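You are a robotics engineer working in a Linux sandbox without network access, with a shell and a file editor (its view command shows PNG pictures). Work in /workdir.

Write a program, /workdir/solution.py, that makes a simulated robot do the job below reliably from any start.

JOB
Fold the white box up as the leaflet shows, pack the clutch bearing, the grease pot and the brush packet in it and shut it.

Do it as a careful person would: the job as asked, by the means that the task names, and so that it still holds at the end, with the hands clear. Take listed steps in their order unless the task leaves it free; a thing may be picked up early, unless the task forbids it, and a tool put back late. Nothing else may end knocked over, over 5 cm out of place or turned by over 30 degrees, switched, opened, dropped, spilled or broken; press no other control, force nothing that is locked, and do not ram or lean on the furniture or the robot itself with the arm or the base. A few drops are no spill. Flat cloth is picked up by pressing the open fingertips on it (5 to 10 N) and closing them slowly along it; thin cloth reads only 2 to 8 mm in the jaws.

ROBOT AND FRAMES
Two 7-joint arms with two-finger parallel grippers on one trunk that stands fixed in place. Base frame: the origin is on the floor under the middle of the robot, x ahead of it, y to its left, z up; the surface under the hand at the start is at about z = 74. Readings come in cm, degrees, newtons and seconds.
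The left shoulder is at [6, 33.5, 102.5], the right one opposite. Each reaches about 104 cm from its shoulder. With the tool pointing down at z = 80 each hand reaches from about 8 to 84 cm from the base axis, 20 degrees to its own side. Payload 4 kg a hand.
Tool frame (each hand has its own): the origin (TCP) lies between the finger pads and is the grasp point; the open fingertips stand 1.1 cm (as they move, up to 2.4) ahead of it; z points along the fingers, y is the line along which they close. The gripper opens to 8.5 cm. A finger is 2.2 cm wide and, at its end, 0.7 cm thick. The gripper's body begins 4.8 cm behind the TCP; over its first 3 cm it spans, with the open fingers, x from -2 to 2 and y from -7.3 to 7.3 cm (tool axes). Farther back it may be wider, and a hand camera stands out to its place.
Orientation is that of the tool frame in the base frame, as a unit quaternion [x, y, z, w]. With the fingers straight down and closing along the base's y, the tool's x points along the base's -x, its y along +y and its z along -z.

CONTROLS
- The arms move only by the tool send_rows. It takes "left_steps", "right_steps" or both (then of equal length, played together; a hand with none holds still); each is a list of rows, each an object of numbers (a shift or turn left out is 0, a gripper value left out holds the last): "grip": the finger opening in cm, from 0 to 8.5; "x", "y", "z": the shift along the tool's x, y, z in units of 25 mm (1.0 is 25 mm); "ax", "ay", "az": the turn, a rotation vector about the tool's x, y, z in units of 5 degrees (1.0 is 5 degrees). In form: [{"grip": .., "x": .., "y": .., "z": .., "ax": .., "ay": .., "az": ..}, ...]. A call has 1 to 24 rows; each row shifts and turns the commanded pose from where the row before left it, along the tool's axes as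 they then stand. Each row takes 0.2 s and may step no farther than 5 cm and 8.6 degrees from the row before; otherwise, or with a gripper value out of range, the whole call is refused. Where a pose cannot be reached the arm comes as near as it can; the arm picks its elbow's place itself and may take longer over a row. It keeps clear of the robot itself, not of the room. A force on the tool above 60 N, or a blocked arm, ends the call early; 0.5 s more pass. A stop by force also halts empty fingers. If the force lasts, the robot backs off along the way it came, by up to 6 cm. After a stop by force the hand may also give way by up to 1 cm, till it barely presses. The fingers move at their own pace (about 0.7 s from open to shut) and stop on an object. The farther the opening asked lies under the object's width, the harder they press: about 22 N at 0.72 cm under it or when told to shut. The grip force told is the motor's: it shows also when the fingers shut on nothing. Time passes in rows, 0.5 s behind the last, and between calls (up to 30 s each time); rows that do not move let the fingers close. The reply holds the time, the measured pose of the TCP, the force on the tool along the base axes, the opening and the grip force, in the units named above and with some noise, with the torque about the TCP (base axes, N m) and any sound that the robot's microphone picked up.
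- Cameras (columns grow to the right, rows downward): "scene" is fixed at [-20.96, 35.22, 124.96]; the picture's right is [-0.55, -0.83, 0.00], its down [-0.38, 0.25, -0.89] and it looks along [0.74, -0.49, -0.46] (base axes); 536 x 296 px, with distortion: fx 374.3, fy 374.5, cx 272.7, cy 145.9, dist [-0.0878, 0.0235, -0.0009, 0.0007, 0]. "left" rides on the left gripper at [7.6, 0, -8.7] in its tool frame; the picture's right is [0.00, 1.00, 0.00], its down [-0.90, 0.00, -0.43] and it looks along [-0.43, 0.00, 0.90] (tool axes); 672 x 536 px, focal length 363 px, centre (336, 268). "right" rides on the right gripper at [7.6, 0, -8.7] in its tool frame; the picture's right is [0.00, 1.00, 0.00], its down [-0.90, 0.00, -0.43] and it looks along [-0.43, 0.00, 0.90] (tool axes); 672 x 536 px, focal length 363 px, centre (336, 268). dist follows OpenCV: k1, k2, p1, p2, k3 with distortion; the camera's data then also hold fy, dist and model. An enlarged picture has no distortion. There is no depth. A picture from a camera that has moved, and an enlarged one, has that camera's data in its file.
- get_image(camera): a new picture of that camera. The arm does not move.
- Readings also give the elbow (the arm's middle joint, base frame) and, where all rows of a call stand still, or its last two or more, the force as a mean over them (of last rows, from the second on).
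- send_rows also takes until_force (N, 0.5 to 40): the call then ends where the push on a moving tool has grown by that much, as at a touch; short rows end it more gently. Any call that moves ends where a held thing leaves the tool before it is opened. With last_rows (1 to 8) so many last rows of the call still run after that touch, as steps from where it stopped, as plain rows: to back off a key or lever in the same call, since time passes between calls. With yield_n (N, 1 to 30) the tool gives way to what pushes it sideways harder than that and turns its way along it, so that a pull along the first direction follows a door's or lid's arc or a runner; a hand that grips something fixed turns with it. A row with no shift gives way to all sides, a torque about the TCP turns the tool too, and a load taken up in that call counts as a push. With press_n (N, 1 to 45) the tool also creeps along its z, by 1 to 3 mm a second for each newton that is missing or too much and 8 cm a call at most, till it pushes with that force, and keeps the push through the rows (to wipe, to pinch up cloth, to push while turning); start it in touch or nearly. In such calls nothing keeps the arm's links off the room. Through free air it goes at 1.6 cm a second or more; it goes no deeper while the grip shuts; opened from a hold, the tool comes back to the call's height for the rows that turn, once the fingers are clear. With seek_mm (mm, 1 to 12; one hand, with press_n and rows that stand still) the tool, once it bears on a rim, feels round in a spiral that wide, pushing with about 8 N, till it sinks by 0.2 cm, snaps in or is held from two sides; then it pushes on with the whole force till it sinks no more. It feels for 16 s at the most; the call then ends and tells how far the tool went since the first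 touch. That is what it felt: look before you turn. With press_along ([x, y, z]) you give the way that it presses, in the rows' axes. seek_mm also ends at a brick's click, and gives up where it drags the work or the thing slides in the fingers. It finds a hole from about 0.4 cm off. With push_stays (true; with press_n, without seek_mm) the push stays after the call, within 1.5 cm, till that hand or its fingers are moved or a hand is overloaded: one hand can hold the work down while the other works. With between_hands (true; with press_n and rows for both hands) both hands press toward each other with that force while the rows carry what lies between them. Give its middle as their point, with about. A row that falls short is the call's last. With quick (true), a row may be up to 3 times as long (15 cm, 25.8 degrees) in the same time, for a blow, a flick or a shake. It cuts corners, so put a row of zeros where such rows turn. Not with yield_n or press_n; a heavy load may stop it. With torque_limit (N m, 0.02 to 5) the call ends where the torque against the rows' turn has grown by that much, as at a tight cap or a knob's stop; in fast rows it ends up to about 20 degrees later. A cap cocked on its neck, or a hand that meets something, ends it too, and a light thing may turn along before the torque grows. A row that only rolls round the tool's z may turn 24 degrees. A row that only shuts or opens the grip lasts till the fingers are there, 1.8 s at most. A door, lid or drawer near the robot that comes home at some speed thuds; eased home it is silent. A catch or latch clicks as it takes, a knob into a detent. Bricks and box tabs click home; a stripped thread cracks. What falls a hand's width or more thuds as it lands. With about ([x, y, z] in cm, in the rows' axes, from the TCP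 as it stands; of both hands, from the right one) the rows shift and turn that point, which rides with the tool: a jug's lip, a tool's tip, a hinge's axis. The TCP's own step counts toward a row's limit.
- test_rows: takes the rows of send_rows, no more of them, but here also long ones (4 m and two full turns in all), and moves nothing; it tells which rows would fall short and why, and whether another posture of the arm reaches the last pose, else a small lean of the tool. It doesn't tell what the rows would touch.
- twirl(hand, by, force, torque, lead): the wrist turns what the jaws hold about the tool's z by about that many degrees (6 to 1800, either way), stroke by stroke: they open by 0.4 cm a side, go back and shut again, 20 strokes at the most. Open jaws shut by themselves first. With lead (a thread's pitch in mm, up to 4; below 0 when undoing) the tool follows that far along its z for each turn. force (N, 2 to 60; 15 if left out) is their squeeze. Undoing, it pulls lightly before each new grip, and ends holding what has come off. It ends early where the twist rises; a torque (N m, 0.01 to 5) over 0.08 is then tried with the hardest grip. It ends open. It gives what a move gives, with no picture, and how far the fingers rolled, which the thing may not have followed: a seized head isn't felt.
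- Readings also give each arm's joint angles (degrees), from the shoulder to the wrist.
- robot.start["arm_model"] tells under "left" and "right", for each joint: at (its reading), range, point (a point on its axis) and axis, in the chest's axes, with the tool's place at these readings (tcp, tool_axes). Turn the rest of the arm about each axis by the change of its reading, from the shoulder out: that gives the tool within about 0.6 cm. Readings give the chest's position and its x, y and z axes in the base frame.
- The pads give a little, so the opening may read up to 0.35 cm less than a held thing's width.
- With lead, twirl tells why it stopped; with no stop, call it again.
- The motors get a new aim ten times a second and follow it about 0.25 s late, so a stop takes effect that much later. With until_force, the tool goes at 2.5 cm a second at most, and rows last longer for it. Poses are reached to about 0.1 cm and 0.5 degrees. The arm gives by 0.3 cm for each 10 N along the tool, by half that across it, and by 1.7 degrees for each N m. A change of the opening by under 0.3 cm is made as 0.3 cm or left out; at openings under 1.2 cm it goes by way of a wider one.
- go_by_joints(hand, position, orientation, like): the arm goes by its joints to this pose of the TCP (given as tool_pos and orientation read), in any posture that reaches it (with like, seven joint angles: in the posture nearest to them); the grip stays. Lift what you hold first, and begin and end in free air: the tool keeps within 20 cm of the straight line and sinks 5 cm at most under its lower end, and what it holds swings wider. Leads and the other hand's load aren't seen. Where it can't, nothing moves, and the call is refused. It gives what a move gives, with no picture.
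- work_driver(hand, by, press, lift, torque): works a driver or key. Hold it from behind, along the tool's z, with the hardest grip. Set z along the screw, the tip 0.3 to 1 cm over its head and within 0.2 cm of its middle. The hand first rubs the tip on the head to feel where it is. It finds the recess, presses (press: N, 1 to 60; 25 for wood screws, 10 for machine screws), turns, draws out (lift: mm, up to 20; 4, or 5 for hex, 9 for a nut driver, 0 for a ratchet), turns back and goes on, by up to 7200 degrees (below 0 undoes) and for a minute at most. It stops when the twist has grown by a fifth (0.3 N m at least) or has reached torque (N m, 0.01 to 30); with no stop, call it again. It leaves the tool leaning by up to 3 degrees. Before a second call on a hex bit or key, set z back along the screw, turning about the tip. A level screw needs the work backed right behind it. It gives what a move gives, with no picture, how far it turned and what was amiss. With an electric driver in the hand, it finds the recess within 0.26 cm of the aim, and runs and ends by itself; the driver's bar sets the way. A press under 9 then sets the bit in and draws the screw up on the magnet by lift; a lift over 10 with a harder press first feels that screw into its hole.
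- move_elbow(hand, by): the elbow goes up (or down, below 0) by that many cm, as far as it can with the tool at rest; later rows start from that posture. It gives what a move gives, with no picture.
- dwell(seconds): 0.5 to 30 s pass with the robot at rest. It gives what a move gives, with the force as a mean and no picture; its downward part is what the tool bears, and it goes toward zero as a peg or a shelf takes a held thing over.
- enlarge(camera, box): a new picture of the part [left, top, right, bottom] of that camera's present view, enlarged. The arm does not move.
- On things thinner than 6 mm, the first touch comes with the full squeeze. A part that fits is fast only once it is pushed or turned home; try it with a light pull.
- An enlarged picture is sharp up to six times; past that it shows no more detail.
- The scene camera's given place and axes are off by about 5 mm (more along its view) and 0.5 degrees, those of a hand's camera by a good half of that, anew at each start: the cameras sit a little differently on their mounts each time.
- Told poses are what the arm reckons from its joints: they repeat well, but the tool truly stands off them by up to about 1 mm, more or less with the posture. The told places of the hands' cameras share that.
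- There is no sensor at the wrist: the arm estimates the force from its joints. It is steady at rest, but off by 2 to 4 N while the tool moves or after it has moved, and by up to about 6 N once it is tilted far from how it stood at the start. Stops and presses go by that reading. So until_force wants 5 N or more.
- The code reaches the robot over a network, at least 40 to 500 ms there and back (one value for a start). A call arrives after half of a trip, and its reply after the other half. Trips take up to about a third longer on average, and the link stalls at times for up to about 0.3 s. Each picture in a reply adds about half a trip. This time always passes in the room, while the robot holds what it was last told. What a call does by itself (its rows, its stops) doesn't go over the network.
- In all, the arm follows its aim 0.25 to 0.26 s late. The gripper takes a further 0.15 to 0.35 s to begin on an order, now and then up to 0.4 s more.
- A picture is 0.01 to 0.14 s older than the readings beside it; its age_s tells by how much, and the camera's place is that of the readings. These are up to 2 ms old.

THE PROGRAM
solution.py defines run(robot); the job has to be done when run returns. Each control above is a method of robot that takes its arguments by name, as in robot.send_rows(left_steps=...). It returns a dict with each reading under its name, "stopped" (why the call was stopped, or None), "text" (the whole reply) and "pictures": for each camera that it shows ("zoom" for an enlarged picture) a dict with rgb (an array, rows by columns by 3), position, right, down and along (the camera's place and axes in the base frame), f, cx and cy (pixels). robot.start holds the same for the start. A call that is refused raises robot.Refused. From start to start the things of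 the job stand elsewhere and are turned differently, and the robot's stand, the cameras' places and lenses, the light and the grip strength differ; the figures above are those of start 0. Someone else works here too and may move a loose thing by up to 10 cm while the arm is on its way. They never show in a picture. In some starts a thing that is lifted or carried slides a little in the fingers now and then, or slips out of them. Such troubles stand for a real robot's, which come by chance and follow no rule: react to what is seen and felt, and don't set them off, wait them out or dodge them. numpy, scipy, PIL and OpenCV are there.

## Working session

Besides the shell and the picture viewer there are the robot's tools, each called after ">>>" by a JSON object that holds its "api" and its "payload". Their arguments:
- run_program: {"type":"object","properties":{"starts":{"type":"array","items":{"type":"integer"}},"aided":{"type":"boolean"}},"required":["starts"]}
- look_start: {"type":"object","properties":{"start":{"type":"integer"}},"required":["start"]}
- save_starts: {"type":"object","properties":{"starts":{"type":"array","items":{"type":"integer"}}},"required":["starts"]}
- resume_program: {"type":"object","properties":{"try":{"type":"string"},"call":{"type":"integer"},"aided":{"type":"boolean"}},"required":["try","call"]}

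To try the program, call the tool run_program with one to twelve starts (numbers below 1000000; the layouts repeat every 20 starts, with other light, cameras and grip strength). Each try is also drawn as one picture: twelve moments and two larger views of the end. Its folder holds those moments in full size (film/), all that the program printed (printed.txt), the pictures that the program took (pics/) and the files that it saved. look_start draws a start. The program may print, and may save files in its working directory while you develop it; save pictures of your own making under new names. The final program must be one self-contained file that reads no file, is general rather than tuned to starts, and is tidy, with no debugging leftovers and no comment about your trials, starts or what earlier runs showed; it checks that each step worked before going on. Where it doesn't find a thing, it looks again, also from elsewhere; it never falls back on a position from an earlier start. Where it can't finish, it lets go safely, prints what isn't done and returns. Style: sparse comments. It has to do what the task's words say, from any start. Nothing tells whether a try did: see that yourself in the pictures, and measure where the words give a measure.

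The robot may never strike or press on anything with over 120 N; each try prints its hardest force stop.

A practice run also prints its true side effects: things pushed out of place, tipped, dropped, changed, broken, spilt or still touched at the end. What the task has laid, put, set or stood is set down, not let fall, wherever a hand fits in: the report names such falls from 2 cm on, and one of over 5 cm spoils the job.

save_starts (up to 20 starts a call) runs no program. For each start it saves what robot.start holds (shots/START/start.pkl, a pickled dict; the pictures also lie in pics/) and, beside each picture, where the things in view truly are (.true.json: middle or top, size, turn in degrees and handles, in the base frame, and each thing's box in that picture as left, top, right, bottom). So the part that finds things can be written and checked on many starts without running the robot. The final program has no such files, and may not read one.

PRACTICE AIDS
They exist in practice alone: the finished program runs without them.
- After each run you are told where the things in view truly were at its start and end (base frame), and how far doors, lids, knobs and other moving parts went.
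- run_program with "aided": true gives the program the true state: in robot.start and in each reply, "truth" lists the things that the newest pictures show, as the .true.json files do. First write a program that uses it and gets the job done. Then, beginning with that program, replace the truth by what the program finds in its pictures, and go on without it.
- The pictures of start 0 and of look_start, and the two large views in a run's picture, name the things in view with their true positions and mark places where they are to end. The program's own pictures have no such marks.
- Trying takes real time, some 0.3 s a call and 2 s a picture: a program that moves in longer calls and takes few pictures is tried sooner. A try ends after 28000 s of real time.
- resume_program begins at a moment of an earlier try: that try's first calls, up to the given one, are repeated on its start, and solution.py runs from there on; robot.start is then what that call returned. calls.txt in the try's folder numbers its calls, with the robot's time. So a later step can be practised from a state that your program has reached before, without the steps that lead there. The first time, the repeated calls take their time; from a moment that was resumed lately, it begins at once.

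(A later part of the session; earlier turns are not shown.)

```bash
cd /workdir && cat src/20_vision.py src/30_ways.py
```

```text
CARD, SIDE_V, END_U, WALL, TALL = .25, 7.7, 8.15, 4.17, 1.8
ITEMS = {'clutch bearing': (5.2, 5.2), 'grease pot': (4., 4.), 'brush packet': (5.5, 3.4)}


def both_halves(half):
    return half + [(u, -v) for u, v in half[::-1]]


# The blank as the leaflet draws it, in cm from the middle of its floor: u toward the lid, v to the left.
# Each panel: the panel it hangs on, a point of its crease, the way it lies from there, its outline.
PANELS = {
    'floor': (None, None, None, both_halves([(-END_U, SIDE_V), (END_U, SIDE_V)])),
    'front': ('floor', (-END_U, 0), -X, both_halves([(-12.4, 7.8), (-END_U, 7.8)])),
    'rim': ('front', (-12.4, 0), -X, both_halves([(-13.05, 7.45), (-12.4, 7.45)])),
    'inner': ('rim', (-13.05, 0), -X, both_halves([(-17.08, 2.5), (-17.38, 2.6), (-17.38, 5.75), (-17.08, 5.85), (-17.08, 7.1), (-13.05, 7.45)])),
    'back': ('floor', (END_U, 0), X, both_halves([(END_U, 7.7), (12.35, 7.7)])),
    'lid': ('back', (12.35, 0), X, both_halves([(12.35, 7.3), (27.7, 7.3)])),
    'flap': ('lid', (27.6, 0), X, both_halves([(27.6, 6.75), (31.12, 5.6)])),
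}
for _s, _n in ((1, 'left'), (-1, 'right')):
    for _name, _parent, _at, _out, _outline in (
            ('side', 'floor', (0, SIDE_V), Y, [(-7.85, SIDE_V), (-7.85, 11.87), (7.85, 11.87), (7.85, SIDE_V)]),
            ('front ear', _n + ' side', (-7.85, 9), -X, [(-7.85, 7.97), (-13.3, 7.97), (-13.3, 10.7), (-11.25, 11.7), (-7.85, 11.7)]),
            ('back ear', _n + ' side', (7.85, 9), X, [(7.85, 7.97), (12.8, 7.97), (12.8, 10.7), (10.7, 11.7), (7.85, 11.7)]),
            ('wing', 'lid', (20, 7.2), Y, [(13, 7.2), (13.3, 8.1), (14, 9), (15.3, 9.95), (16.8, 10.65), (25.8, 10.65), (27.03, 7.2)])):
        PANELS[f'{_n} {_name}'] = (_parent, (_at[0], _s * _at[1]), _out * [1, _s, 1], [(u, _s * v) for u, v in _outline])


def placed(state):
    """Each panel's rotation and offset from the flat blank to the room; state holds x, y, yaw and the creases' angles."""
    out = {}
    for name, (parent, at, way, _) in PANELS.items():
        if parent is None:
            out[name] = rot(Z, state['yaw']), A([state['x'], state['y'], TABLE + CARD / 2])
        else:
            (R, t), fold, at = out[parent], rot(np.cross(way, Z), state.get(name, 0)), A([*at, 0])
            out[name] = R @ fold, t + R @ (at - fold @ at)
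    return out


class View:
    """A hand camera's picture, sorted into wood, card and the things' colours."""

    def __init__(self, pic, mount):
        self.at, self.axes = A(pic['position'], float), A([pic[k] for k in ('right', 'down', 'along')], float)
        self.f, self.middle, self.mount = pic['f'], A([pic['cx'], pic['cy']]) - .5, mount
        rgb = np.asarray(pic['rgb'], np.float32)
        self.blue = cv2.GaussianBlur(rgb[..., 2], (0, 0), .6)
        r, g, b = np.moveaxis(cv2.GaussianBlur(rgb, (0, 0), 1), 2, 0)
        light, warm, green = (r + g + b) / 3, (r - b) / (r + b + 10), (2 * g - r - b) / (r + g + b + 10)
        typical = lambda layer, where, default: float(np.median(layer[where])) if where.sum() > 500 else default
        rough = (warm > .13) & (warm < .42) & (abs(green - .02) < .06) & (light > 50)
        light /= typical(light, rough, 130)
        green -= typical(green, rough, .02)
        brown = typical(warm, rough, .24)
        white = typical(warm, (light > 1.05) & (abs(warm - brown + .24) < .13), brown - .23)
        tint = (warm - white) / (brown - white)
        self.seen = light > .45
        # A standing wall is dim and takes on much of the table's colour.
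        self.wood = (light > .3) & (tint > np.where(light < .68, .86, .62)) & (tint < 1.7) & (abs(green) < .05)
        self.card = self.seen & (tint > -.4) & (tint < .55) & (abs(green) < .07)
        self.colours = {'clutch bearing': self.seen & (tint > np.maximum(1.25, 1.7 + 10 * green)) & (green < .02) & (green > -.2),
                        'grease pot': self.seen & (tint > 1.25) & (green > .07),
                        'brush packet': (light > .2) & (tint < -.65)}

    def pixels(self, points, mount=None):
        mount = self.mount if mount is None else mount
        p = ((points - self.at) @ self.axes.T - mount[:3]) @ Rot.from_rotvec(np.radians(mount[3:])).as_matrix()
        return self.middle + self.f * p[..., :2] / np.maximum(p[..., 2:], 1e-2)

    @staticmethod
    def sample(layer, px):
        px = np.clip(px, -9, 2000).astype(np.float32)
        return cv2.remap(layer.astype(np.float32), px[..., 0], px[..., 1], cv2.INTER_LINEAR)

    def faces(self, state):
        """For each panel, the outline of the face turned to the camera: on the flat blank, and in the room."""
        out = {}
        for name, (R, t) in placed(state).items():
            flat = A([(u, v, np.sign((self.at - t) @ R[:, 2]) * CARD / 2) for u, v in PANELS[name][3]])
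            out[name] = flat, flat @ R.T + t
        return out

    def shape(self, state):
        return fill(self.card.shape, [self.pixels(room) for _, room in self.faces(state).values()])

    def match(self, state):
        inside = self.shape(state)
        return int(self.card[inside].sum()) - int(self.wood[inside].sum())

    def edges(self, state, span):
        """Where card gives way to wood near the box's outline: (panel, points on the blank, pixels, normals, points tried)."""
        shape, found = self.shape(state), []
        steps = np.arange(-span - 5, span + 5.1, .5)
        for name, (flat, room) in self.faces(state).items():
            ends = np.roll(flat, -1, 0)
            part = [(i, k) for i, d in enumerate(norm(ends - flat, axis=1)) for k in np.arange(.3, d - .25, .5) / d]
            i, k = A([i for i, _ in part]), A([[k] for _, k in part])
            corners = self.pixels(room)
            along = (np.roll(corners, -1, 0) - corners)[i]
            normal = along[:, ::-1] * [1, -1] / (norm(along, axis=1, keepdims=True) + 1e-9)
            px = self.pixels(room[i] + k * (np.roll(room, -1, 0) - room)[i])
            one, other = (self.sample(shape, px[:, None] + s * normal[:, None] * A([[2.5], [4], [6]])).mean(1) for s in (1, -1))
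            normal *= np.sign(other - one)[:, None]
            line = px[:, None] + normal[:, None] * steps[:, None]
            card, wood = (uniform_filter1d(self.sample(layer, line), 5, axis=1) for layer in (self.card, self.wood))
            drop = -np.gradient(self.sample(self.blue, line), axis=1)[:, 10:-10]
            score = drop * (card[:, 2:-18] > .7) * (wood[:, 18:-2] > .7) * np.exp(-.5 * (steps[10:-10] / span) ** 2)
            weight = np.maximum(drop - .3 * drop.max(1, keepdims=True), 0) * (abs(np.arange(drop.shape[1]) - score.argmax(1)[:, None]) <= 4)
            outer = (abs(one - other) > .9) & (card[:, 10:-10] + wood[:, 10:-10] > .9).any(1)
            good = outer & (score.max(1) > 2) & (weight.sum(1) > 0)
            shift = (weight @ steps[10:-10])[good] / weight.sum(1)[good]
            found.append((name, (flat[i] + k * (ends - flat)[i])[good], px[good] + normal[good] * shift[:, None], normal[good], outer.sum()))
        return found


def fill(size, polygons):
    mask = np.zeros(size, np.uint8)
    for p in polygons:
        cv2.fillPoly(mask, [np.round(np.clip(p, -3000, 3000) * 8).astype(np.int32)], 1, shift=3)
    return mask > 0


def fit(views, state, free=(), calibrate=False):
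    """Fits the box's place, the free creases and, if asked, the cameras' mounts to the outline.
    Gives the new state and the share of the visible outline that agrees with it."""
    names = ['x', 'y', 'yaw', *free]
    mounts = list({id(v.mount): v.mount for v in views}.values()) if calibrate else []
    state, n, share = dict(state), len(names), 0
    given = A([state[k] for k in names], float)
    for span in (14, 7, 4, 3):
        edges = [(v, *e) for v in views for e in v.edges(state, span)]
        start = np.concatenate([[state[k] for k in names], [0.], *mounts])

        def misses(p):
            at = placed({**state, **dict(zip(names, p))})
            tried = dict(zip(map(id, mounts), p[n + 1:].reshape(-1, 6)))
            return np.concatenate([((v.pixels(flat @ at[name][0].T + at[name][1], tried.get(id(v.mount))) - px) * normal).sum(1) + p[n]
                                   for v, name, flat, px, normal, _ in edges])

        def cost(p):
            stay = (p[:n] - given) / [2, 2, 5, *[1.5] * len(free)]
            return np.concatenate([np.arcsinh(misses(p) * 6 / span) * span / 6, stay, [p[n]], p[n + 1:] / .25])

        p = least_squares(cost, start).x
        state.update(zip(names, map(float, p)))
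        for mount, value in zip(mounts, p[n + 1:].reshape(-1, 6)):
            mount[:] = value
        share = (abs(misses(p)) < 1.5).sum() / max(60, sum(e[-1] for e in edges))
    return state, share


def grid(middle, half, cell, z):
    """Level points round a middle, rows along x and columns along y."""
    x, y = (m + np.arange(-round(half / cell), round(half / cell) + 1) * cell for m in middle)
    return np.stack([*np.meshgrid(x, y, indexing='ij'), np.full((len(x), len(y)), z)], -1)


def search(views, state, far, turn):
    """The place and turn, within these bounds of the given ones, at which the box's shape fits best."""
    cell, middle = .4, (state['x'], state['y'])
    points = grid(middle, far + 38, cell, TABLE + CARD)
    seen = sum(v.sample(v.card * 1. - v.wood, v.pixels(points)) for v in views).clip(-1, 1)
    eye, n, best = views[0].at, round(38 / cell), (-np.inf, state)
    for yaw in state['yaw'] + np.arange(-turn, turn + 1, 2.):
        rooms = [room for _, room in views[0].faces({**state, 'yaw': yaw}).values()]
        shadows = [eye + (p - eye) * (TABLE + CARD - eye[2]) / (p[:, 2:] - eye[2]) for p in rooms]
        shape = fill((2 * n + 1,) * 2, [((p[:, :2] - middle) / cell + n)[:, ::-1] for p in shadows]).astype(np.float32)
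        _, score, _, (j, i) = cv2.minMaxLoc(cv2.matchTemplate(seen, 2 * shape - cv2.dilate(shape, np.ones((11, 11))), cv2.TM_CCORR))
        if score > best[0]:
            best = score, {**state, 'x': points[i + n, j + n, 0], 'y': points[i + n, j + n, 1], 'yaw': yaw}
    return best[1]


def find_item(view, name, near, far, base=TABLE):
    """A thing's middle and the turn of its long side, or None."""
    ring, cell = name == 'clutch bearing', .12
    points = grid(near, far + 4, cell, base + (TALL if ring else TALL / 2))
    px = view.pixels(points)
    mask = cv2.morphologyEx((view.sample(view.colours[name], px) > .5).astype(np.uint8), cv2.MORPH_CLOSE, np.ones((5, 5)))
    shown = view.sample(np.ones(view.seen.shape), px)
    best = 1.6, None
    for outline in cv2.findContours(mask, cv2.RETR_EXTERNAL, cv2.CHAIN_APPROX_NONE)[0]:
        hull = cv2.convexHull(outline)
        corners = cv2.boxPoints(cv2.minAreaRect(hull))[:, ::-1] * cell
        long, short = sorted(np.diff(corners[:3], axis=0), key=norm, reverse=True)
        middle = points[0, 0, :2] + corners.mean(0)
        sheer = 0 if ring else TALL * norm(middle - view.at[:2]) / (view.at[2] - base)
        over = norm([long, short], axis=1) - A(ITEMS[name]) + .75 * ring
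        wrong = np.sum(np.maximum(-over, 0) + np.maximum(over - sheer, 0))
        whole = shown[cv2.dilate(fill(mask.shape, [hull[:, 0]]).astype(np.uint8), np.ones((5, 5))) > 0].min() > .5 if wrong < best[0] else False
        if whole:
            best = wrong, (middle, azimuth(long))
    return best[1]


def clear_table(views, box, items):
    """Points on the table, one a cm, and which of them are bare or hold only the job's own things."""
    points = grid((box['x'] + 5, box['y'] + 20), 65, 1, TABLE)
    own = fill(points.shape[:2], [(room - points[0, 0])[:, 1::-1] for _, room in views[0].faces(box).values()])
    free = cv2.dilate(own.astype(np.uint8), np.ones((5, 5))) > 0
    for view in views:
        free |= view.sample(view.wood, view.pixels(points)) > .5
    for at, _ in items.values():
        free |= norm(points[..., :2] - at, axis=2) < 5
    return points[..., :2], cv2.morphologyEx(free.astype(np.uint8), cv2.MORPH_CLOSE, np.ones((3, 3))) > 0


# Fingertip poses in the box's frame: x toward the lid, y toward the own hand, z up from the table.

def finger(R, d):
    """How far the shut fingers' ends stand out from their middle along d."""
    x, y, z = R.T @ d
    return max(1.1 * abs(x) + .75 * abs(y), .7 * abs(x) + 1.3 * abs(y) - .9 * z)


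def ray(deg, out=X):
    """The direction of a panel that lay along 'out' and has been raised by this angle."""
    return out * cs(deg)[0] + Z * cs(deg)[1]


def behind(crease, out, r, deg, R):
    """The shut fingertip against the outer face of a panel, r from its crease."""
    n = ray(deg - 90, out)
    return crease + CARD / 2 * Z + r * ray(deg, out) + n * (CARD / 2 + finger(R, -n)), R, 1


def rolling(wall, roll, r, lean, gap=None):
    """The far fingertip on the inner wall, r from its crease; with no gap given, the near one behind the front wall."""
    R, foot = tool(90, lean, -X), A([-END_U, 0, CARD / 2])
    far, n, back = R[:, 1], ray(wall + roll - 90, -X), ray(wall - 90, -X)
    stand = max(-n @ (far * y - R[:, 2] * z) for y, z in ((0, 0), (.75, 0), (1.2, .65)))
    p = foot + 4.25 * ray(wall, -X) + .65 * ray(wall + min(90, roll * .85), -X) + r * ray(wall + roll, -X) + (stand + CARD / 2) * n
    if gap is None:
        gap = (CARD / 2 - (p - foot) @ back) / -(far @ back)
    return p - far * gap / 2, R, 1, gap


def on_lid(lid, r, v=0):
    """A point on the outside of the lid, r from its crease, and the normal there; the back wall stands."""
    return A([END_U, v, CARD / 2 + 4.2]) + r * ray(90 + lid) + ray(lid) * CARD / 2, ray(lid)


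def pushing(lid, r, v, R):
    p, n = on_lid(lid, r, v)
    return p + n * finger(R, -n), R, 1.5


def straddling(lid, out, depth, inner=2.3):
    """One fingertip on the lid, the other beside its wing: 'out' from the middle and 'depth' under the lid."""
    p, n = on_lid(lid, 11, inner)
    gap = float(np.hypot(out - inner, depth))
    R = rot(Y, min(45, 90 - lid)) @ tool(0, np.degrees(np.arctan2(depth, out - inner)), Y)
    return p + n * 1.1 * abs(R[:, 0] @ n) - R[:, 1] * gap / 2, R, 1, gap


def guiding(lid, out):
    """The other hand's shut fingers beside the other wing."""
    p, n = on_lid(lid, 10.5, -out - 1.1)
    return p - 4 * n, rot(Y, min(40, 90 - lid)) @ tool(-90, 16, -Y), 1, 0
```

```bash
cd /workdir && sed -n 1,330p src/40_job.py
```

```text
SLOTS = {'clutch bearing': (3.2, 0), 'grease pot': (-2, 3.6), 'brush packet': (-2.2, -3.1)}


class Job(Arms):
    def __init__(self, robot):
        super().__init__(robot)
        self.mounts = {h: np.zeros(6) for h in HANDS}
        self.box, self.site, self.pin = None, None, None
        self.items, self.lead, self.attempt, self.sited = {}, 1, 0, False

    # Looking

    def view(self, h):
        self.last.update(self.robot.get_image(camera=h))
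        return View(self.last['pictures'][h], self.mounts[h])

    def face(self, side):
        self.frame(self.box['x'], self.box['y'], self.box['yaw'], side)

    def locate(self, views, creases=(), reach=(0, 3, 12), calibrate=False):
        """Finds the box anew and measures these creases, which come with the angles expected of them."""
        creases, found = dict(creases), []
        for far in reach:
            box = {**self.box, **creases}
            box = fit(views, search(views, box, far, 2 * far) if far else box)[0]
            for name, expected in creases.items():
                angles = range(-48 * ('ear' in name), 121, 4)
                box[name] = max(angles, key=lambda deg: sum(v.match({**box, name: deg}) for v in views) - 4 * abs(deg - expected))
            box, share = fit(views, box, creases, calibrate)
            seen(self, box, share, creases, far, calibrate)  #D
            if share > .3:
                found.append((share - .04 * min(3, np.hypot(box['x'] - self.box['x'], box['y'] - self.box['y'])), box))
            if share > .55:
                break
        if not found:
            raise Trouble('the box is not to be seen')
        self.box = max(found, key=lambda f: f[0])[1]
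        self.face(self.side)

    def look(self, h, creases=()):
        self.locate([self.view(h)], creases)

    def overview(self):
        """Both hands look at the box from its two sides."""
        self.face(1)
        self.move({h: self.swing(h, [2, 16 * s, 20], 90 * s, 8.5) for h, s in zip(HANDS, (1, -1))})
        views = [self.view(h) for h in HANDS]
        lids = [dict(back=back, lid=lid) for back in range(0, 91, 10) for lid in range(0, back + 1, 10)]
        for _ in range(2 if 'back' in self.box else 0):
            self.box.update(max(lids, key=lambda lid: sum(v.match({**self.box, **lid}) for v in views)))
            self.box = fit(views, self.box)[0]
        self.locate(views)
        return views

    def note_items(self, view, far=14):
        """Updates the places of the things in this view and gives their names."""
        found = {name: find_item(view, name, self.items[name][0] if name in self.items else view.at[:2], far) for name in ITEMS}
        found = {name: place for name, place in found.items() if place}
        seen_items(self, found)  #D
        self.items.update(found)
        return found

    def survey(self):
        self.frame()
        views = [self.view(h) for h in HANDS]
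        x, y = np.mean([self.local(h)[0] for h in HANDS], 0)[:2]
        self.move({h: [([*self.local(h)[0][:2], 36], self.local(h)[1], 4.8, 0)] for h in HANDS}, loaded=True)
        elsewhere = rot(Z, 50 + 110 * self.attempt) @ X * 9 * bool(self.attempt)
        for h in HANDS:
            self.settle(h, elsewhere + [min(x, 48), self.local(h)[0][1], 36])
        views += [self.view(h) for h in HANDS]
        self.box = dict(x=x - 6, y=y - 6, yaw=0)
        for mount in self.mounts.values():
            mount[:] = 0
        self.locate(views, reach=[26], calibrate=True)
        for view in views[::-1]:
            self.note_items(view, 40) if len(self.items) < len(ITEMS) else None
        if len(self.items) < len(ITEMS):
            raise Trouble('not all three things are to be seen')
        self.places, self.free = clear_table(views, self.box, self.items)
        # The hands need room on both sides of the box, and its front must be neither too near nor off the table.
        blocked = cv2.boxFilter(1. - self.free, -1, (49, 38), anchor=(27, 5), normalize=False)
        x, y = np.moveaxis(self.places, 2, 0)
        cost = blocked + 10 * abs(x - 45) + .2 * abs(y) + 1e4 * ((x < self.box['x']) | (x > self.box['x'] + 9))
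        self.site = self.places[np.unravel_index(cost.argmin(), cost.shape)]
        self.nearest = self.box['x'] - 9.5
        self.lead = 1 if self.site[1] > 0 else -1
        dbg('site', self.site, 'blocked', blocked.flat[cost.argmin()]); dump_map(self)  #D

    # Small moves

    def aside(self, h, z=14):
        """A way to where a hand waits."""
        at = A([32, self.site[1] + (22 if h == 'left' else -22), TABLE + z])
        return self.swing(h, self.axes.T @ (at - self.origin))

    def wide(self, h, u):
        return [u, 14 if h == self.own else -14, 14]

    def unpin(self):
        """Lifts the holding hand, once the working hand has made room for it."""
        if self.pin:
            holder, worker = HANDS[::1 if self.pin[0] == 'left' else -1]
            tip, R = self.local(worker)
            if tip[0] > -10:
                self.go(worker, (self.wide(worker, tip[0]), R))
            self.pin = None
            self.rise(holder, 9)

    def station(self, holder, at, R, worker, hover, az=0, creases=()):
        """One hand pins the card to the table; the other comes and looks at its work."""
        pin = holder, at[0], round(at[1] * self.side)
        if pin != self.pin:
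            self.unpin()
            over = self.swing(holder, [*at, 10], azimuth(R[:, 0]))
            self.move({holder: over[:-1] + [([*at, 10], R, 4.8, 0)], worker: self.swing(worker, self.wide(worker, hover[0]), az)})
            self.go(holder, ([*at, .9], R, 3))
            self.pin = pin
            self.press(holder, 45, [{}] * 3)
            self.press(holder, 45, self.shift(holder, self.force(holder) * [1, 1, 0] / 22, 2))
        self.go(worker, *self.swing(worker, hover, az))
        self.look(worker, creases)
        if norm(self.local(holder)[0][:2] - at) > 1.8:
            raise Trouble('the box has moved under the holding hand')

    def touch(self, h, tip, R):
        """Goes down at this place till the fingertips touch, and gives their height."""
        tip = A(tip, float)
        self.go(h, (tip + 7 * Z, R), (tip + .7 * Z, R, 3))
        self.go(h, (tip - .8 * Z, R, .15), until_force=6)
        return self.local(h)[0][2]

    def back_off(self):
        """Lets go of everything, a held thing on the table, and draws both hands back and apart."""
        self.frame(0, self.box['y'] if self.box else 0)
        holder, self.pin = self.pin and self.pin[0], None
        for h in sorted(HANDS, key=lambda h: h == holder):
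            self.cmd[h], out = self.pose(h), Y if h == 'left' else -Y
            tip, R = self.local(h)
            with suppress(Trouble, self.robot.Refused):
                if h == holder:
                    self.rise(h, 9)
                elif tip[2] < 19:
                    if self.opening(h) > max(3, self.gap[h] + .3):
                        self.go(h, ([*tip[:2], .3], R, .3), until_force=7, loaded=True)
                    self.go(h, (self.local(h)[0], R, 2, min(8.5, self.opening(h) + 1.5)), loaded=True)
                    self.go(h, (self.local(h)[0] - 6 * R[:, 2], R, 2), loaded=True)
            with suppress(Trouble, self.robot.Refused):
                tip, R = self.local(h)
                self.go(h, (tip + max(0, min(5, 22 - tip[2])) * Z + out * np.clip(14 - tip @ out, 0, 10) * self.sited, R, 4), loaded=True)

    # Carrying

    def best_turn(self, name, az):
        """The turn of the hand, near az, at which its fingers have room beside the thing."""
        at, turn = self.items[name]
        things = [(self.items[n][0], max(ITEMS[n]) / 2) for n in ITEMS if n != name]
        if self.box.get('front'):
            R, t = placed(self.box)['floor']
            things += [((R @ [*p, 0] + t)[:2], .3) for k in range(-7, 8) for s in (-7.6, 7.6) for p in ((k, s), (s, k))]

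        def room(deg):
            fingers = at + np.outer([1, -1], cs(deg + 90)) * (ITEMS[name][1] / 2 + 1.6)
            return min(1.8, *(norm(fingers - p, axis=1).min() - r for p, r in things)) - abs(deg - az) / 300

        turns = turn % 180 - A([180, 0]) if name == 'brush packet' else np.arange(-150, 31, 15)
        return max((deg for deg in turns if -151 < deg < 46), key=room)

    def find(self, name):
        """Looks for a thing from where the left hand is, then from higher up and from round about."""
        at = self.items[name][0]
        for step in (None, (0, 0), (8, -8), (-6, -10), (-6, 10)):
            if step:
                self.go('left', *self.swing('left', [*at + step, 24], -90 if step[1] <= 0 else 0, 8))
            if name in self.note_items(self.view('left'), 24 if step else 12):
                return
        raise Trouble(f'the {name} is not to be seen')

    def pick(self, name):
        h, width, az = 'left', ITEMS[name][1], -90
        self.frame()
        for _ in range(4):
            at, az = self.items[name][0], self.best_turn(name, az)
            self.go(h, *self.swing(h, [*at, 8], az, width + 2))
            self.find(name)
            if norm(self.items[name][0] - self.local(h)[0][:2]) < 2 and self.local(h)[0][2] < 10:
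                break
        at, az = self.items[name][0], self.best_turn(name, az)
        R = tool(az)
        self.go(h, *self.swing(h, [*at, 5.5], az, width + 2))
        if self.go(h, ([*at, .45], R, .5), until_force=9):
            raise Trouble(f'the fingers met something on the way down to the {name}')
        self.go(h, ([*at, .45], R, 1, width - .5), loaded=True)
        say(self, 'grip %s %.2f' % (name, self.opening(h)), h, '')  #D
        if abs(self.opening(h) - width) > .4:
            raise Trouble(f'the {name} is not in the fingers')
        self.go(h, ([*at, 2.7], R, 1.5), loaded=True, carrying=True)

    def put(self, name, at, R):
        """Sets the held thing down under the hand and lets go."""
        h, width = 'left', ITEMS[name][1]
        self.go(h, ([*at, 1.5], R, .5), ([*at, .3], R, .2), until_force=7, loaded=True, carrying=True)
        tip = self.local(h)[0]
        self.items[name] = (self.origin + self.axes @ tip)[:2], self.yaw - 90
        self.go(h, (tip, R, 1, width + 1), loaded=True)
        self.go(h, ([*at, 8], R, 3))
        say(self, 'put %s z %.2f' % (name, tip[2]), h, '')  #D

    def make_room(self):
        """Sets aside the things that lie where the box is to be folded."""
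        self.frame()
        self.move({'right': self.aside('right', 30)})
        clearance = distance_transform_edt(self.free)
        x, y = np.moveaxis(self.places, 2, 0)
        for name in sorted(ITEMS, key=lambda n: -self.items[n][0][1]):
            if self.items[name][0][1] < self.site[1] + 19:
                self.pick(name)
                lack = np.maximum(0, 9.5 - clearance) + np.maximum(0, self.site[1] + 20 - y) + np.maximum(0, max(33, self.nearest - 3) - x)
                for n in set(ITEMS) - {name}:
                    lack += np.maximum(0, 8.5 - norm(self.places - self.items[n][0], axis=2))
                cost = 20 * lack + norm(self.places - self.items[name][0], axis=2)
                at = self.places[np.unravel_index(cost.argmin(), cost.shape)]
                self.go('left', *self.swing('left', [*at, 2.7], -90, self.gap['left']), loaded=True, carrying=True)
                self.put(name, at, tool(-90))

    def slide_blank(self):
        """Presses on the flat blank and slides it to the site, first away from what stands on its right."""
        self.face(1)
        h, R, above = 'right', tool(90), [4, 0, 16]
        self.move({'left': self.aside('left'), h: self.swing(h, above, 90, 8)})
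        for _ in range(6):
            self.look(h)
            lack = self.site - self.origin[:2]
            self.sited = norm(lack) < 1.8 and abs(self.yaw) < 4
            if self.sited:
                return
            at = A([4, 0, self.touch(h, [4, 0, CARD], R) - .6])
            self.go(h, (at, R, .2), (at + np.clip(lack[1], 0, 4) * Y, R, 1), loaded=True)
            # The card creeps under the fingertips and turns only while it slides, so both way and turn are made longer.
            strokes = 2 * int(np.ceil(max(0, abs(self.yaw) * 1.3 - norm(lack) - 3) / 12))
            self.box.update(x=self.site[0], y=self.site[1], yaw=0)
            self.frame(*self.site + .1 * lack)
            start, turn = self.local(h)[0], azimuth(self.local(h)[1][:, 0]) - 90
            way = [(at + (start - at) * [k, k, 0] + 3 * (-1) ** i * X * (k > 0), tool(90 + turn * (1.5 * k - .5)), 1)
                   for i, k in enumerate(np.linspace(1, 0, strokes + 2)[1:])]
            self.go(h, *way, loaded=True)
            say(self, 'slid', h, '')  #D
            self.go(h, (at + 2 * Z, way[-1][1], .7), (above, R, 4.8))
        raise Trouble('the blank does not follow the hand')

    def grip_front(self, grip, R, opening):
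        h = self.other
        self.go(h, (grip - 5 * R[:, 2], R, 4.8, opening), (grip, R, 2))
        self.go(h, (grip, R, 2, .4), loaded=True)
        say(self, 'front grip %.2f' % self.opening(h), h, 'FW')  #D
        if not .55 < self.opening(h) < 1.5:
            raise Trouble('the front wall is not in the fingers')

    def slide_tray(self, x):
        """Takes the tray by its front wall and slides it to this distance from the robot."""
        self.unpin()
        self.face(self.lead)
        if abs(self.box['x'] - x) < 1.5:
            return
        h, R, grip = self.other, tool(90), A([-7.83, 0, 1.6])
        self.move({self.own: self.aside(self.own), h: self.swing(h, grip + 9 * Z, 90, 3)})
        self.grip_front(grip, R, 3)
        self.box.update(x=x, y=self.site[1], yaw=0)
        self.face(self.lead)
        self.go(h, (grip, R, 1.5), loaded=True)
        self.go(h, (grip, R, 1.5, 3), loaded=True)
        self.go(h, (grip + 6 * Z, R, 3), ([1, 0, 16], R, 4.8, 8))
        self.look(h)
        if abs(self.box['x'] - x) > 2:
            raise Trouble('the tray did not follow the hand')

    # Folding

    def lift_edge(self, crease, out, length, az):
        """Raises a flat panel by pushing a fingertip against its edge along the edge's arc."""
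        h, R = self.own, tool(az, -3, out)
        foot = crease + out * finger(tool(az), out)
        foot = foot + Z * self.touch(h, foot + out * (length + .7), R)
        idle = self.force(h) @ out
        self.go(h, (foot + out * (length - 1.7), R, .4), loaded=True)
        say(self, 'in %.0f' % idle, h, '')  #D
        preload = np.clip(1.7 * (23 + self.attempt) / max(1, self.force(h) @ out - idle), 1.9, 3)
        self.go(h, (foot + out * (length - preload), R, .4), loaded=True)
        say(self, 'in %.2f' % preload, h, '')  #D
        way, deg, rise = [], 0, .14
        while deg < 72:
            deg, rise = min(72, deg + np.degrees(rise / length)), min(.36, rise * 1.09)
            r = length - preload * min(1, 1.2 - deg / 100)
            way.append((foot + out * r * cs(deg)[0] + Z * (r + length) / 2 * cs(deg)[1], R, 1))
        self.go(h, *way, loaded=True)
        say(self, 'arc', h, 'LS RS LLW RLW LF')  #D
        self.go(h, (crease + out * (length - .3) + Z * (length + 1.8), tool(az), 2))

    def stand_up(self, name, length, az, lean, over, seconds, wanted, ears=()):
        """Folds a panel of the pinned blank past where it should stay, since card springs back."""
        h, (_, crease, out, _) = self.own, PANELS[name]
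        crease, out = A([*crease, 0]) * self.flip, out * self.flip
        at = lambda r, z: crease + out * r + Z * z
        hover, R = self.local(h)[0], tool(az, lean, out)
        if self.box.get(name, 0) < 35:
            self.lift_edge(crease, out, length, az)
        way = [behind(crease, out, length - 1, deg, R) for deg in np.linspace(60, over, 9)]
        self.go(h, (at(length + 2, 3), R, 2), (at(length + 1.2, .1 + lean / 55), R))
        say(self, 'rel', h, 'LS RS LLW RLW LF')  #D
        self.go(h, (at(length - .4, .6), R, .8), *way, loaded=True)
        self.wait(seconds)
        say(self, 'over', h, 'LS RS LLW RLW LF')  #D
        self.go(h, way[-2], way[-4], (at(length + .5, length + .8), R, 1.5), (at(length, 8), R, 4.8), (hover, tool(az)))
        self.look(h, {name: wanted, **dict.fromkeys(ears, -24)})
        if self.box[name] < .65 * wanted:
            raise Trouble(f'the {name} did not stay up')
        self.box[name] = wanted

    def at_side(self, side, creases=()):
        self.face(side)
        self.station(self.other, (0, -2.3), tool(0, 15, -Y), self.own, [5, 6, 14], 0, creases)

    def doubt(self, *names):
        """The creases to be measured before a step is tried again."""
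        return {name: self.box.get(name, 0) for name in names if self.attempt}

    def fold_side(self, side):
        h = HANDS[side < 0]
```

```bash
cd /workdir && sed -n 331,700p src/40_job.py; cat src/90_dev.py; ls src
```

```text
        self.at_side(side, self.doubt(h + ' side'))
        self.stand_up(h + ' side', WALL, 0, 20, 162, 12, 90, [h + ' front ear', h + ' back ear'])

    def fold_ear(self, end):
        """The finger rises as it pushes, which keeps the ear's lower corner from digging into the card under it."""
        R, up, inward = tool(0, 7, Y), ray(86, Y), ray(176, Y)
        root, way = A([end * 7.85, SIDE_V, CARD / 2]), []
        for deg in range(-45, 151, 15):
            (c, s), height = cs(deg), min(1.9, 1.35 + deg / 160)
            along, across = end * X * c + inward * s, -end * X * s + inward * c
            way.append((root + up * height + along * 3.3 - across * (CARD / 2 + finger(R, across)), R, 1.5))
        self.go(self.own, (way[0][0] * [1, 1, 0] + [0, 1.5, 7.5], R), *way, loaded=True)
        self.wait(2)
        self.go(self.own, *way[-2:-6:-1], (way[-5][0] + up * 5, R, 3))
        say(self, 'ear', '', 'LS RS LFE RFE LBE RBE')  #D

    def fold_ears(self):
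        ears = [f'{h} {end} ear' for h in HANDS for end in ('front', 'back')]
        for side in (self.lead, -self.lead):
            ends = [end for end, word in ((-1, 'front'), (1, 'back')) if self.box.get(f'{HANDS[side < 0]} {word} ear', 0) < 50]
            if ends:
                self.at_side(side)
            for end in ends:
                self.fold_ear(end)
        self.unpin()
        self.face(self.lead)
        self.move({self.own: self.swing(self.own, [-1, 0, 15]), self.other: self.aside(self.other)})
        self.look(self.own, {**dict.fromkeys(ears, 82), 'left side': 82, 'right side': 82})
        if min(self.box[ear] for ear in ears) < 50:
            raise Trouble('an ear did not stay in')

    def at_front(self, az):
        self.face(-self.lead)
        self.station(self.own, (3.5, 0), tool(45, 30, X + Y), self.other, [-13, -1, 13], az, self.doubt('front'))

    def raise_front(self):
        """One fingertip lifts the edge a little by friction; the other ducks under it and carries it up."""
        self.at_front(0)
        h, long = self.other, 8.93 - .15 * self.attempt
        first, second = A([1.1, 1.65, 0]), A([1.1, -1.65, -1.5])
        turn = lambda yaw, roll=-25, lean=20: rot(Z, yaw) @ tool(0, lean, -X) @ rot(X, roll)
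        at = lambda r, deg, R, pad, step=1, z=0: (-END_U * X + r * ray(deg, -X) + z * Z - R @ pad * [1, 0, 1] - .25 * Y, R, step, 2.6)
        if self.box.get('front', 0) > 25:
            return
        R = turn(9, 0, -3)
        self.gap[h] = 2.6
        z = self.touch(h, at(long + 1, 0, R, first)[0], R) + (R @ first)[2]
        self.go(h, at(long - .9, 0, R, first, .4, z), loaded=True)
        say(self, 'in', h, 'FW WT IW')  #D
        self.go(h, at(long - .9, 15, R, first, .3, z), at(long - .8, 15, turn(9), first, 1, z), at(long - .7, 15, turn(0), first, 1, z),
                at(long - .6, 15, turn(-9), second, 1, z), loaded=True)
        say(self, 'duck', h, 'FW WT IW')  #D
        self.go(h, *[at(long - .4, deg, turn(-9), second) for deg in (22, 30, 45, 60, 75, 90)], loaded=True)
        say(self, 'up', h, 'FW WT IW')  #D
        self.go(h, ([-16, 0, 9], turn(0, 0, 10), 2), ([-19, 0, 9], tool(), 3), ([-15, -1, 14], tool(), 4))
        self.look(h, {'front': 42})
        if self.box['front'] < 22:
            raise Trouble('the front wall did not come up')

    def crease_rim(self):
        h, R = self.other, tool(90, 15, -X)
        way = [(*w, 2.3) for w in ((40, 0), (55, 0), (70, 0), (90, 0), (92, 25), (92, 50), (92, 70))] + [(90, 85, 1.8), (88, 100, 1.3), (88, 115, 1.2)]
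        self.go(h, ([-19, 0, 11], tool(90), 4, 3.6), ([-20.6, 0, 2.2], R, 3))
        self.go(h, *[rolling(*w, 15, 3.6) for w in way], loaded=True)
        self.wait(4)
        say(self, 'creased', h, 'FW WT IW LS RS LFE RFE')  #D
        self.go(h, ([-8.4, 0, 6], R, 1, 4.4), ([-9, 0, 11], tool(90), 2))
        say(self, 'rel', h, 'FW WT IW LS RS LFE RFE')  #D
        self.box.update(front=50, rim=52, inner=0)

    def roll_inner_wall(self):
        """Rolls the inner wall down over the ears."""
        h = self.other
        if self.box['inner']:
            # An inner wall that is bent already lies too flat to push on; the near finger raises the front wall instead.
            over = [([u, 0, 3.9], tool(90, 35, -X), 1.5, 3) for u in (-16, -9, -7.1)]
        else:
            over = [rolling(*w, 2.7, 15, 4.4) for w in ((35, 57), (50, 57), (66, 60), (76, 70), (80, 82), (82, 95), (83, 110))]
        down = [rolling(*w) for w in ((85, 120, 2.8, 15), (88, 125, 3.5, 10), (89, 140, 3.5, 5), (90, 152, 3.4, 0)) for _ in range(2)]
        self.box.update(front=50, rim=56, inner=50)
        self.go(h, ([-17, 0, 10], over[0][1], 3, over[0][3]))
        for way in (over, down[:4], down[4:]):
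            self.go(h, *way, loaded=True)
            say(self, 'roll %.2f %.2f' % (self.gap[h], self.opening(h)), h, 'FW WT IW')  #D
            if self.force(h)[2] > 25:
                raise Trouble('the inner wall is caught')

    def lock_tabs(self):
        """Squeezes the double wall, lifting it so that its tabs clear the floor, and draws them into their slots."""
        h, R = self.other, tool(90)
        squeeze = [rolling(90, *w) for w in ((158, 3.15, 0), (165, 2.85, 0), (172, 2.6, 0), (180, 2.4, 0), (184, 2.3, 0, .5)) for _ in range(2)]
        for _ in range(4):
            self.go(h, *squeeze, loaded=True)
            say(self, 'squeeze %.2f %.2f' % (self.gap[h], self.opening(h)), h, 'FW WT IW')  #D
            if self.opening(h) < 1.15:
                break
            self.go(h, *[([-7, 0, z], R, 1, 2.6) for z in (2.2, 2.2, 2.2, 1.8, 1.4)], loaded=True)
            say(self, 'reopen %.2f %.2f' % (self.gap[h], self.opening(h)), h, 'FW WT IW')  #D
        else:
            raise Trouble('the tabs are caught on the floor')
        for z in (.9, .55, .2):
            if self.clicks < 2 and self.force(h)[2] < 30:
                self.go(h, ([-7.83, 0, z], R, .15), loaded=True)
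                say(self, 'drag %.2f' % self.opening(h), h, 'FW WT IW')  #D
        self.go(h, (self.local(h)[0], R, .4), (self.local(h)[0], R, 1, 3), loaded=True)
        self.go(h, ([-7.83, 0, 7], R, 3), ([-9, -1, 14], R, 4.8))

    def roll_front(self):
        self.at_front(90)
        h, R = self.other, tool(90)
        if self.box['front'] < 75:
            self.clicks = 0
            if 'rim' not in self.box:
                self.crease_rim()
            self.roll_inner_wall()
            self.lock_tabs()
        elif self.clicks < 2:
            self.go(h, ([-7.4, 0, 7], R, 3, 4), ([-7.4, 0, 1.4], R, 1.5), loaded=True)
            self.lock_tabs()
        loose = dict(self.box, front=50, rim=56, inner=50)
        self.box.update({name: 90 for name in self.box if 'side' in name or 'front ear' in name}, rim=82, inner=97)
        self.look(h, {'front': 90})
        if self.box['front'] < 75:
            self.box = loose
            raise Trouble('the front wall did not lock')
        for v, z in ((0, 4), (4.2, 3.9), (-4.2, 3.9)):
            if self.clicks < 2:
                at = A([-7.7, v, 0])
                self.go(h, (at + 6 * Z, R, 3, 0), (at + 5 * Z, R, .5), (at + z * Z, R, .3), (at + z * Z, R), (at + 8 * Z, R, 1.5), loaded=True)
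                say(self, 'seat', h, 'FW WT IW')  #D
        if self.clicks < 2:
            if self.attempt < 2:
                raise Trouble('the tabs did not click home')
            print('The front wall stands, but its tabs were not heard to click.')

    def bring_lid_near(self):
        self.slide_tray(min(38, np.sqrt(70.3 ** 2 - (33.5 - abs(self.site[1])) ** 2) - 31))

    def fold_wing(self, side):
        """The wings are left half folded: their spring against the sides is what keeps the lid shut."""
        self.face(side)
        self.station(self.other, (20, -2.3), tool(0, 12, -Y), self.own, [21, 6, 14], 0, self.doubt(self.own + ' wing'))
        self.stand_up(self.own + ' wing', 3.45, 0, 20, 105, 2, 52)

    def fold_flap(self):
        self.face(self.lead)
        self.station(self.other, (17, 0), tool(-45, 20, -X - Y), self.own, [29, 0, 13], -90, self.doubt('flap'))
        self.stand_up('flap', 3.52, -90, 8, 169, 8, 100)

    # Packing and shutting

    def packed(self, name):
        at = self.axes.T @ ([*self.items[name][0], TABLE] - self.origin)
        return max(abs(at[:2] - SLOTS[name])) < 1

    def pack(self, name):
        h, R, slot = 'left', tool(-90), SLOTS[name]
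        self.face(1)
        self.move({'right': self.aside('right')})
        self.pick(name)
        self.face(1)
        tip = self.local(h)[0]
        if max(abs(tip[:2])) > 8:
            side = np.clip(tip[:2], -13, 13)
            self.go(h, *self.swing(h, [*side, 2.7], -90, self.gap[h]), loaded=True, carrying=True)
            self.go(h, ([*side, 5.1], R, 1.5), ([*slot, 5.1], R, 2.5), loaded=True, carrying=True)
        else:
            self.go(h, *self.swing(h, [*slot, 2.7], -90, self.gap[h]), loaded=True, carrying=True)
        self.put(name, slot, R)
        self.go(h, ([0, 0, 15], R, 4.8, 8))
        view = self.view(h)
        self.locate([view])
        if name not in self.note_items(view) or not self.packed(name):
            raise Trouble(f'the {name} does not lie in its place')

    def lift_lid(self):
        """Takes the lid by a wing and creases the back wall's foot, so that the lid's edge stays off the table.
        The hand turns less than the lid, or its wrist would come too near the robot."""
        h, R, foot, pad = self.own, tool(), A([END_U, 0, CARD / 2]), A([18.5, 7.2, 2.1])
        held = lambda deg, turn: (foot + rot(-Y, deg) @ (pad - foot) - 1.1 * rot(-Y, turn) @ Z, rot(-Y, turn) @ R, 1.5)
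        grip = held(0, 0)[0]
        self.go(h, (grip + Y + 6 * Z, R, 4.8, 5), (grip + Y, R, 2), (grip, R, .5), loaded=True)
        self.go(h, (grip, R, 2, 0), loaded=True)
        say(self, 'wing grip %.2f' % self.opening(h), h, 'BW lid LLW RLW')  #D
        if self.opening(h) < .1:
            raise Trouble('the wing is not in the fingers')
        self.go(h, *[held(deg, deg * .58) for deg in np.linspace(7, 77, 11)], loaded=True)
        self.wait(4)
        say(self, 'top %.2f' % self.opening(h), h, 'BW lid LLW RLW')  #D
        way = [held(deg, deg - 32) for deg in np.linspace(70, 42, 5)]
        self.go(h, *way, loaded=True)
        tip, R, _ = way[-1]
        self.go(h, (tip, R, 1, 5), loaded=True)
        self.go(h, (tip - 5 * R[:, 2], R, 2), ([16, 16, 16], tool(), 4, 0))
        self.box['back'] = 30
        say(self, 'lifted', h, 'BW lid LLW RLW')  #D

    def tuck_wings(self):
        """Pushes the lid over from behind, then both hands hold the wings in while they pass the sides' tops."""
        own, other, R, grip = self.own, self.other, tool(-90, 10, -Y), A([-7.83, -4, 2.2])
        only = 'BW lid LLW RLW LF LS RS'  #D
        self.move({own: self.swing(own, [14, 16, 12]), other: self.swing(other, [-8, -8, 12], -90, 2.6)})
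        self.grip_front(grip, R, 2.6)
        if self.box['back'] < 25:
            self.lift_lid()
        edge = [(A([END_U + 1.3, 4.2, -1.9]) + 19.45 * ray(deg), tool(), 2) for deg in range(14, 79, 8)]
        self.go(own, (edge[0][0] + [1.5, 11, 6], tool()), (edge[0][0] + [1.5, 0, 0], tool()))
        self.go(own, *edge, *[pushing(lid, 12.3, 4.2, tool()) for lid in (0, 10, 20, 32)], pushing(32, 11, 2.3, tool(0, 30, X)), loaded=True)
        say(self, 'up', 'both', only)  #D
        spread = ((3.3, 0), (4.8, 0), (6.3, 0), (7.8, 0), (9.3, .2), (10.3, 1.2), (10.2, 2.4), (9.8, 3.3))
        self.go(own, *[straddling(32, *w) for w in spread], loaded=True)
        self.go(other, (grip, R, 2, 2.6), loaded=True)
        tip, beside, *_ = guiding(32, 10.5)
        self.go(other, (grip - 3 * R[:, 2], R, 2), ([-11, -16, 6], tool(-90), 4), (tip - 3 * Y, beside, 4, 0), (tip, beside))
        say(self, 'near', 'both', only)  #D
        both = lambda *way: self.move({own: [straddling(*w) for w in way], other: [guiding(lid, out + .2) for lid, out, _ in way]}, loaded=True)
        both((36, 9.8, 3.3), (36, 9, 3.55), (36, 8.3, 3.75), (36, 7.5, 3.85), (36, 6.5, 3.85))
        say(self, 'squeezed', 'both', only)  #D
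        for lid in (42, 46, 50, 56, 63):
            both((lid, 6.5, 3.85))
            say(self, 'down', 'both', only)  #D
            if self.force(own)[2] > 14:
                raise Trouble('a wing is caught on a side')
        both((63, 8.3, 3.6))
        tip, beside, *_ = guiding(64, 12)
        self.go(other, (tip, beside), (tip + [0, -8, 8], tool(-90), 4))
        self.go(own, straddling(64, 8.3, 1.5), straddling(66, 7.5, 0), straddling(68, 5, 0), loaded=True)
        say(self, 'unroll', own, only)  #D

    def shut(self):
        self.face(self.lead)
        h = self.own
        self.box = {'back': 0, 'lid': 0, **self.box}
        if self.box['lid'] < 50:
            self.tuck_wings()
        else:
            self.go(h, *self.swing(h, [0, 3.6, 20], 0, 2.7), straddling(self.box['lid'] - 15, 5, 0), loaded=True)
        for lids in ((72, 76), (80,), (84,), (88, 89.5, 90.3)):
            self.go(h, *[straddling(lid, 5, 0) for lid in lids], loaded=True)
            say(self, 'down', h, 'BW lid LLW RLW LF')  #D
            if lids[-1] < 85 and self.force(h)[2] > 14:
                raise Trouble('the flap is caught on the front wall')
        self.wait(12)
        self.go(h, ([-3, 3.6, 6], tool(), .3), ([-3, 4, 10], tool(), 2))
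        self.go(h, (self.wide(h, 0), tool()))
        wings = dict.fromkeys(('left wing', 'right wing'), 88)
        self.box.update(wings)
        views = self.overview()
        self.locate(views, {'lid': self.box['lid'], **wings})
        if self.box['back'] < 85 or self.box['lid'] < 87 or min(self.box[wing] for wing in wings) < 72:
            raise Trouble('the lid did not stay flush with its wings inside')

    def steps(self):
        yield 'find the box and the things', self.survey
        yield 'make room', self.make_room
        yield 'slide the blank clear', self.slide_blank
        for side in (-self.lead, self.lead):
            yield 'stand a side up', lambda: self.fold_side(side)
        yield 'turn the ears in', self.fold_ears
        yield 'raise the front wall', self.raise_front
        yield 'roll the front wall over', self.roll_front
        yield 'bring the lid within reach', self.bring_lid_near
        for side in (-self.lead, self.lead):
            yield 'fold a wing', lambda: self.fold_wing(side)
        yield 'fold the flap', self.fold_flap
        yield 'set the tray straight', lambda: self.slide_tray(max(40, self.nearest))
        for name in ITEMS:
            yield f'pack the {name}', lambda: self.pack(name)
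        yield 'shut the lid', self.shut


def run(robot):
    job = Job(robot)
    job, skip = resumed(job)  #D
    for number, (text, step) in enumerate(job.steps()):
        if begin(job, number, text, skip): continue  #D
        for job.attempt in range(6):
            try:
                if job.attempt and job.sited:
                    job.overview()
                step()
                break
            except (Trouble, robot.Refused) as trouble:
                print(f'Trying to {text}: {trouble}.')
                say(job, 'TROUBLE %s' % trouble, 'both')  #D
                if job.attempt >= RETRIES: return  #D
                job.back_off()
        else:
            print(f'Not done: {text}, and what follows it.')
            return
    say(job, 'END')  #D
    print('The box is folded, packed and shut.')


import builtins, pickle
_log = open('log.txt', 'w', buffering=1)
np.set_printoptions(precision=2, suppress=True, linewidth=200)
RETRIES, STOP, RESUME = 9, 99, None
def dbg(*a): builtins.print(*a, file=_log)
def truth(a): return {t['name'].replace('white box ', ''): t for t in a.last.get('truth', [])}
TN = {'front': 'front wall', 'rim': 'wall top', 'inner': 'inner wall', 'back': 'back wall', 'flap': 'lid flap', 'left wing': 'left lid wing', 'right wing': 'right lid wing'}
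ab = lambda n: ''.join(w[0] for w in n.split()).upper() if ' ' in n else n
def say(a, tag, h='', only=None):
    f = lambda v, k: '[' + ' '.join('%.*f' % (k, x) for x in v) + ']'
    T = truth(a); b = T.get('white box')
    s = ' '.join('%s=%.0f' % (ab(n), t['now']) for n, t in sorted(T.items()) if 'now' in t and abs(t['now']) > 1.5 and (only is None or ab(n) in only.split()))
    if b: s += ' box%s%.0f%s' % (f((a.axes.T @ (A(b['centre']) - a.origin))[:2], 1), b['yaw'] + 90 - a.yaw, ' t%d' % b['tilt'] if b['tilt'] else '')
    dbg('%.0f' % a.last['time'], tag, ' '.join('%s%s F%s' % (k[0].upper(), f(a.local(k)[0], 1), f(a.force(k), 0)) for k in (HANDS if h == 'both' else (h,) if h else ())), s, *re.findall(r'heard:.*', a.last['text']))
def seen(a, box, share, creases, far, mount):
    T = truth(a); b = T.get('white box')
    err = A([box['x'], box['y'], box['yaw']]) - (A([*b['centre'][:2], b['yaw'] + 90]) if b else 0)
    dbg('%.0f' % a.last['time'], '  see#%d' % a.robot.n, 'far' if far else '', err, 'sh %.2f' % share, ' '.join('%s %.0f/%.0f' % (ab(TN.get(n, n)), box[n], T.get(TN.get(n, n), {}).get('now', -99)) for n in creases), ' '.join(map(str, a.mounts.values())) if mount else '')
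    pickle.dump(dict(before=a.box, box=box, creases=creases, mounts=a.mounts, truth=T), open('see%03d.pkl' % a.robot.n, 'wb'))
def seen_items(a, found):
    T = truth(a)
    dbg('     items#%d' % a.robot.n, ' '.join('%s%s' % (n.split()[1], p - A(T[n]['centre'][:2]) if n in T else p) for n, (p, t) in found.items()))
def dump_map(a):
    im = np.dstack([a.free * 160] * 3).astype(np.uint8)
    i, j = np.round(a.site - a.places[0, 0]).astype(int)
    cv2.rectangle(im, (j - 27, i - 5), (j + 21, i + 32), (0, 0, 255))
    cv2.imwrite('map.png', im[::-1, ::-1])
class Counted:
    def __init__(self, robot, n=0): self.r, self.n, self.start, self.Refused = robot, n, robot.start, robot.Refused
    def __getattr__(self, k):
        def call(**kw):
            out = getattr(self.r, k)(**kw); self.n += 1
            return out
        return call
def resumed(job):
    job.robot = Counted(job.robot)
    if not RESUME: return job, 0
    d = pickle.load(open(RESUME, 'rb'))
    job.sited = d['number'] > 2; job.__dict__.update(d['job']); job.robot.n = d['n']
    return job, d['number']
def begin(job, number, text, skip):
    if number < skip: return True
    dbg('== %d %s, call %d, t %.0f' % (number, text, job.robot.n, job.last['time']))
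    pickle.dump(dict(job={k: v for k, v in job.__dict__.items() if k not in ('robot', 'last')}, n=job.robot.n, number=number), open('step%02d.pkl' % number, 'wb'))
    if number >= STOP: raise SystemExit
def notes(a):
    odd = [l for l in a.last['text'].split('\n') if l.strip() and not re.match(r'(left|right)_|(left|right) joints allow|chest|time:|heard|stopped in|stops so far|head pan|truth|picture', l)]
    if odd: dbg('  note#%d' % a.robot.n, ' | '.join(odd)[:300])
10_motion.py
20_vision.py
30_ways.py
40_job.py
90_dev.py
```

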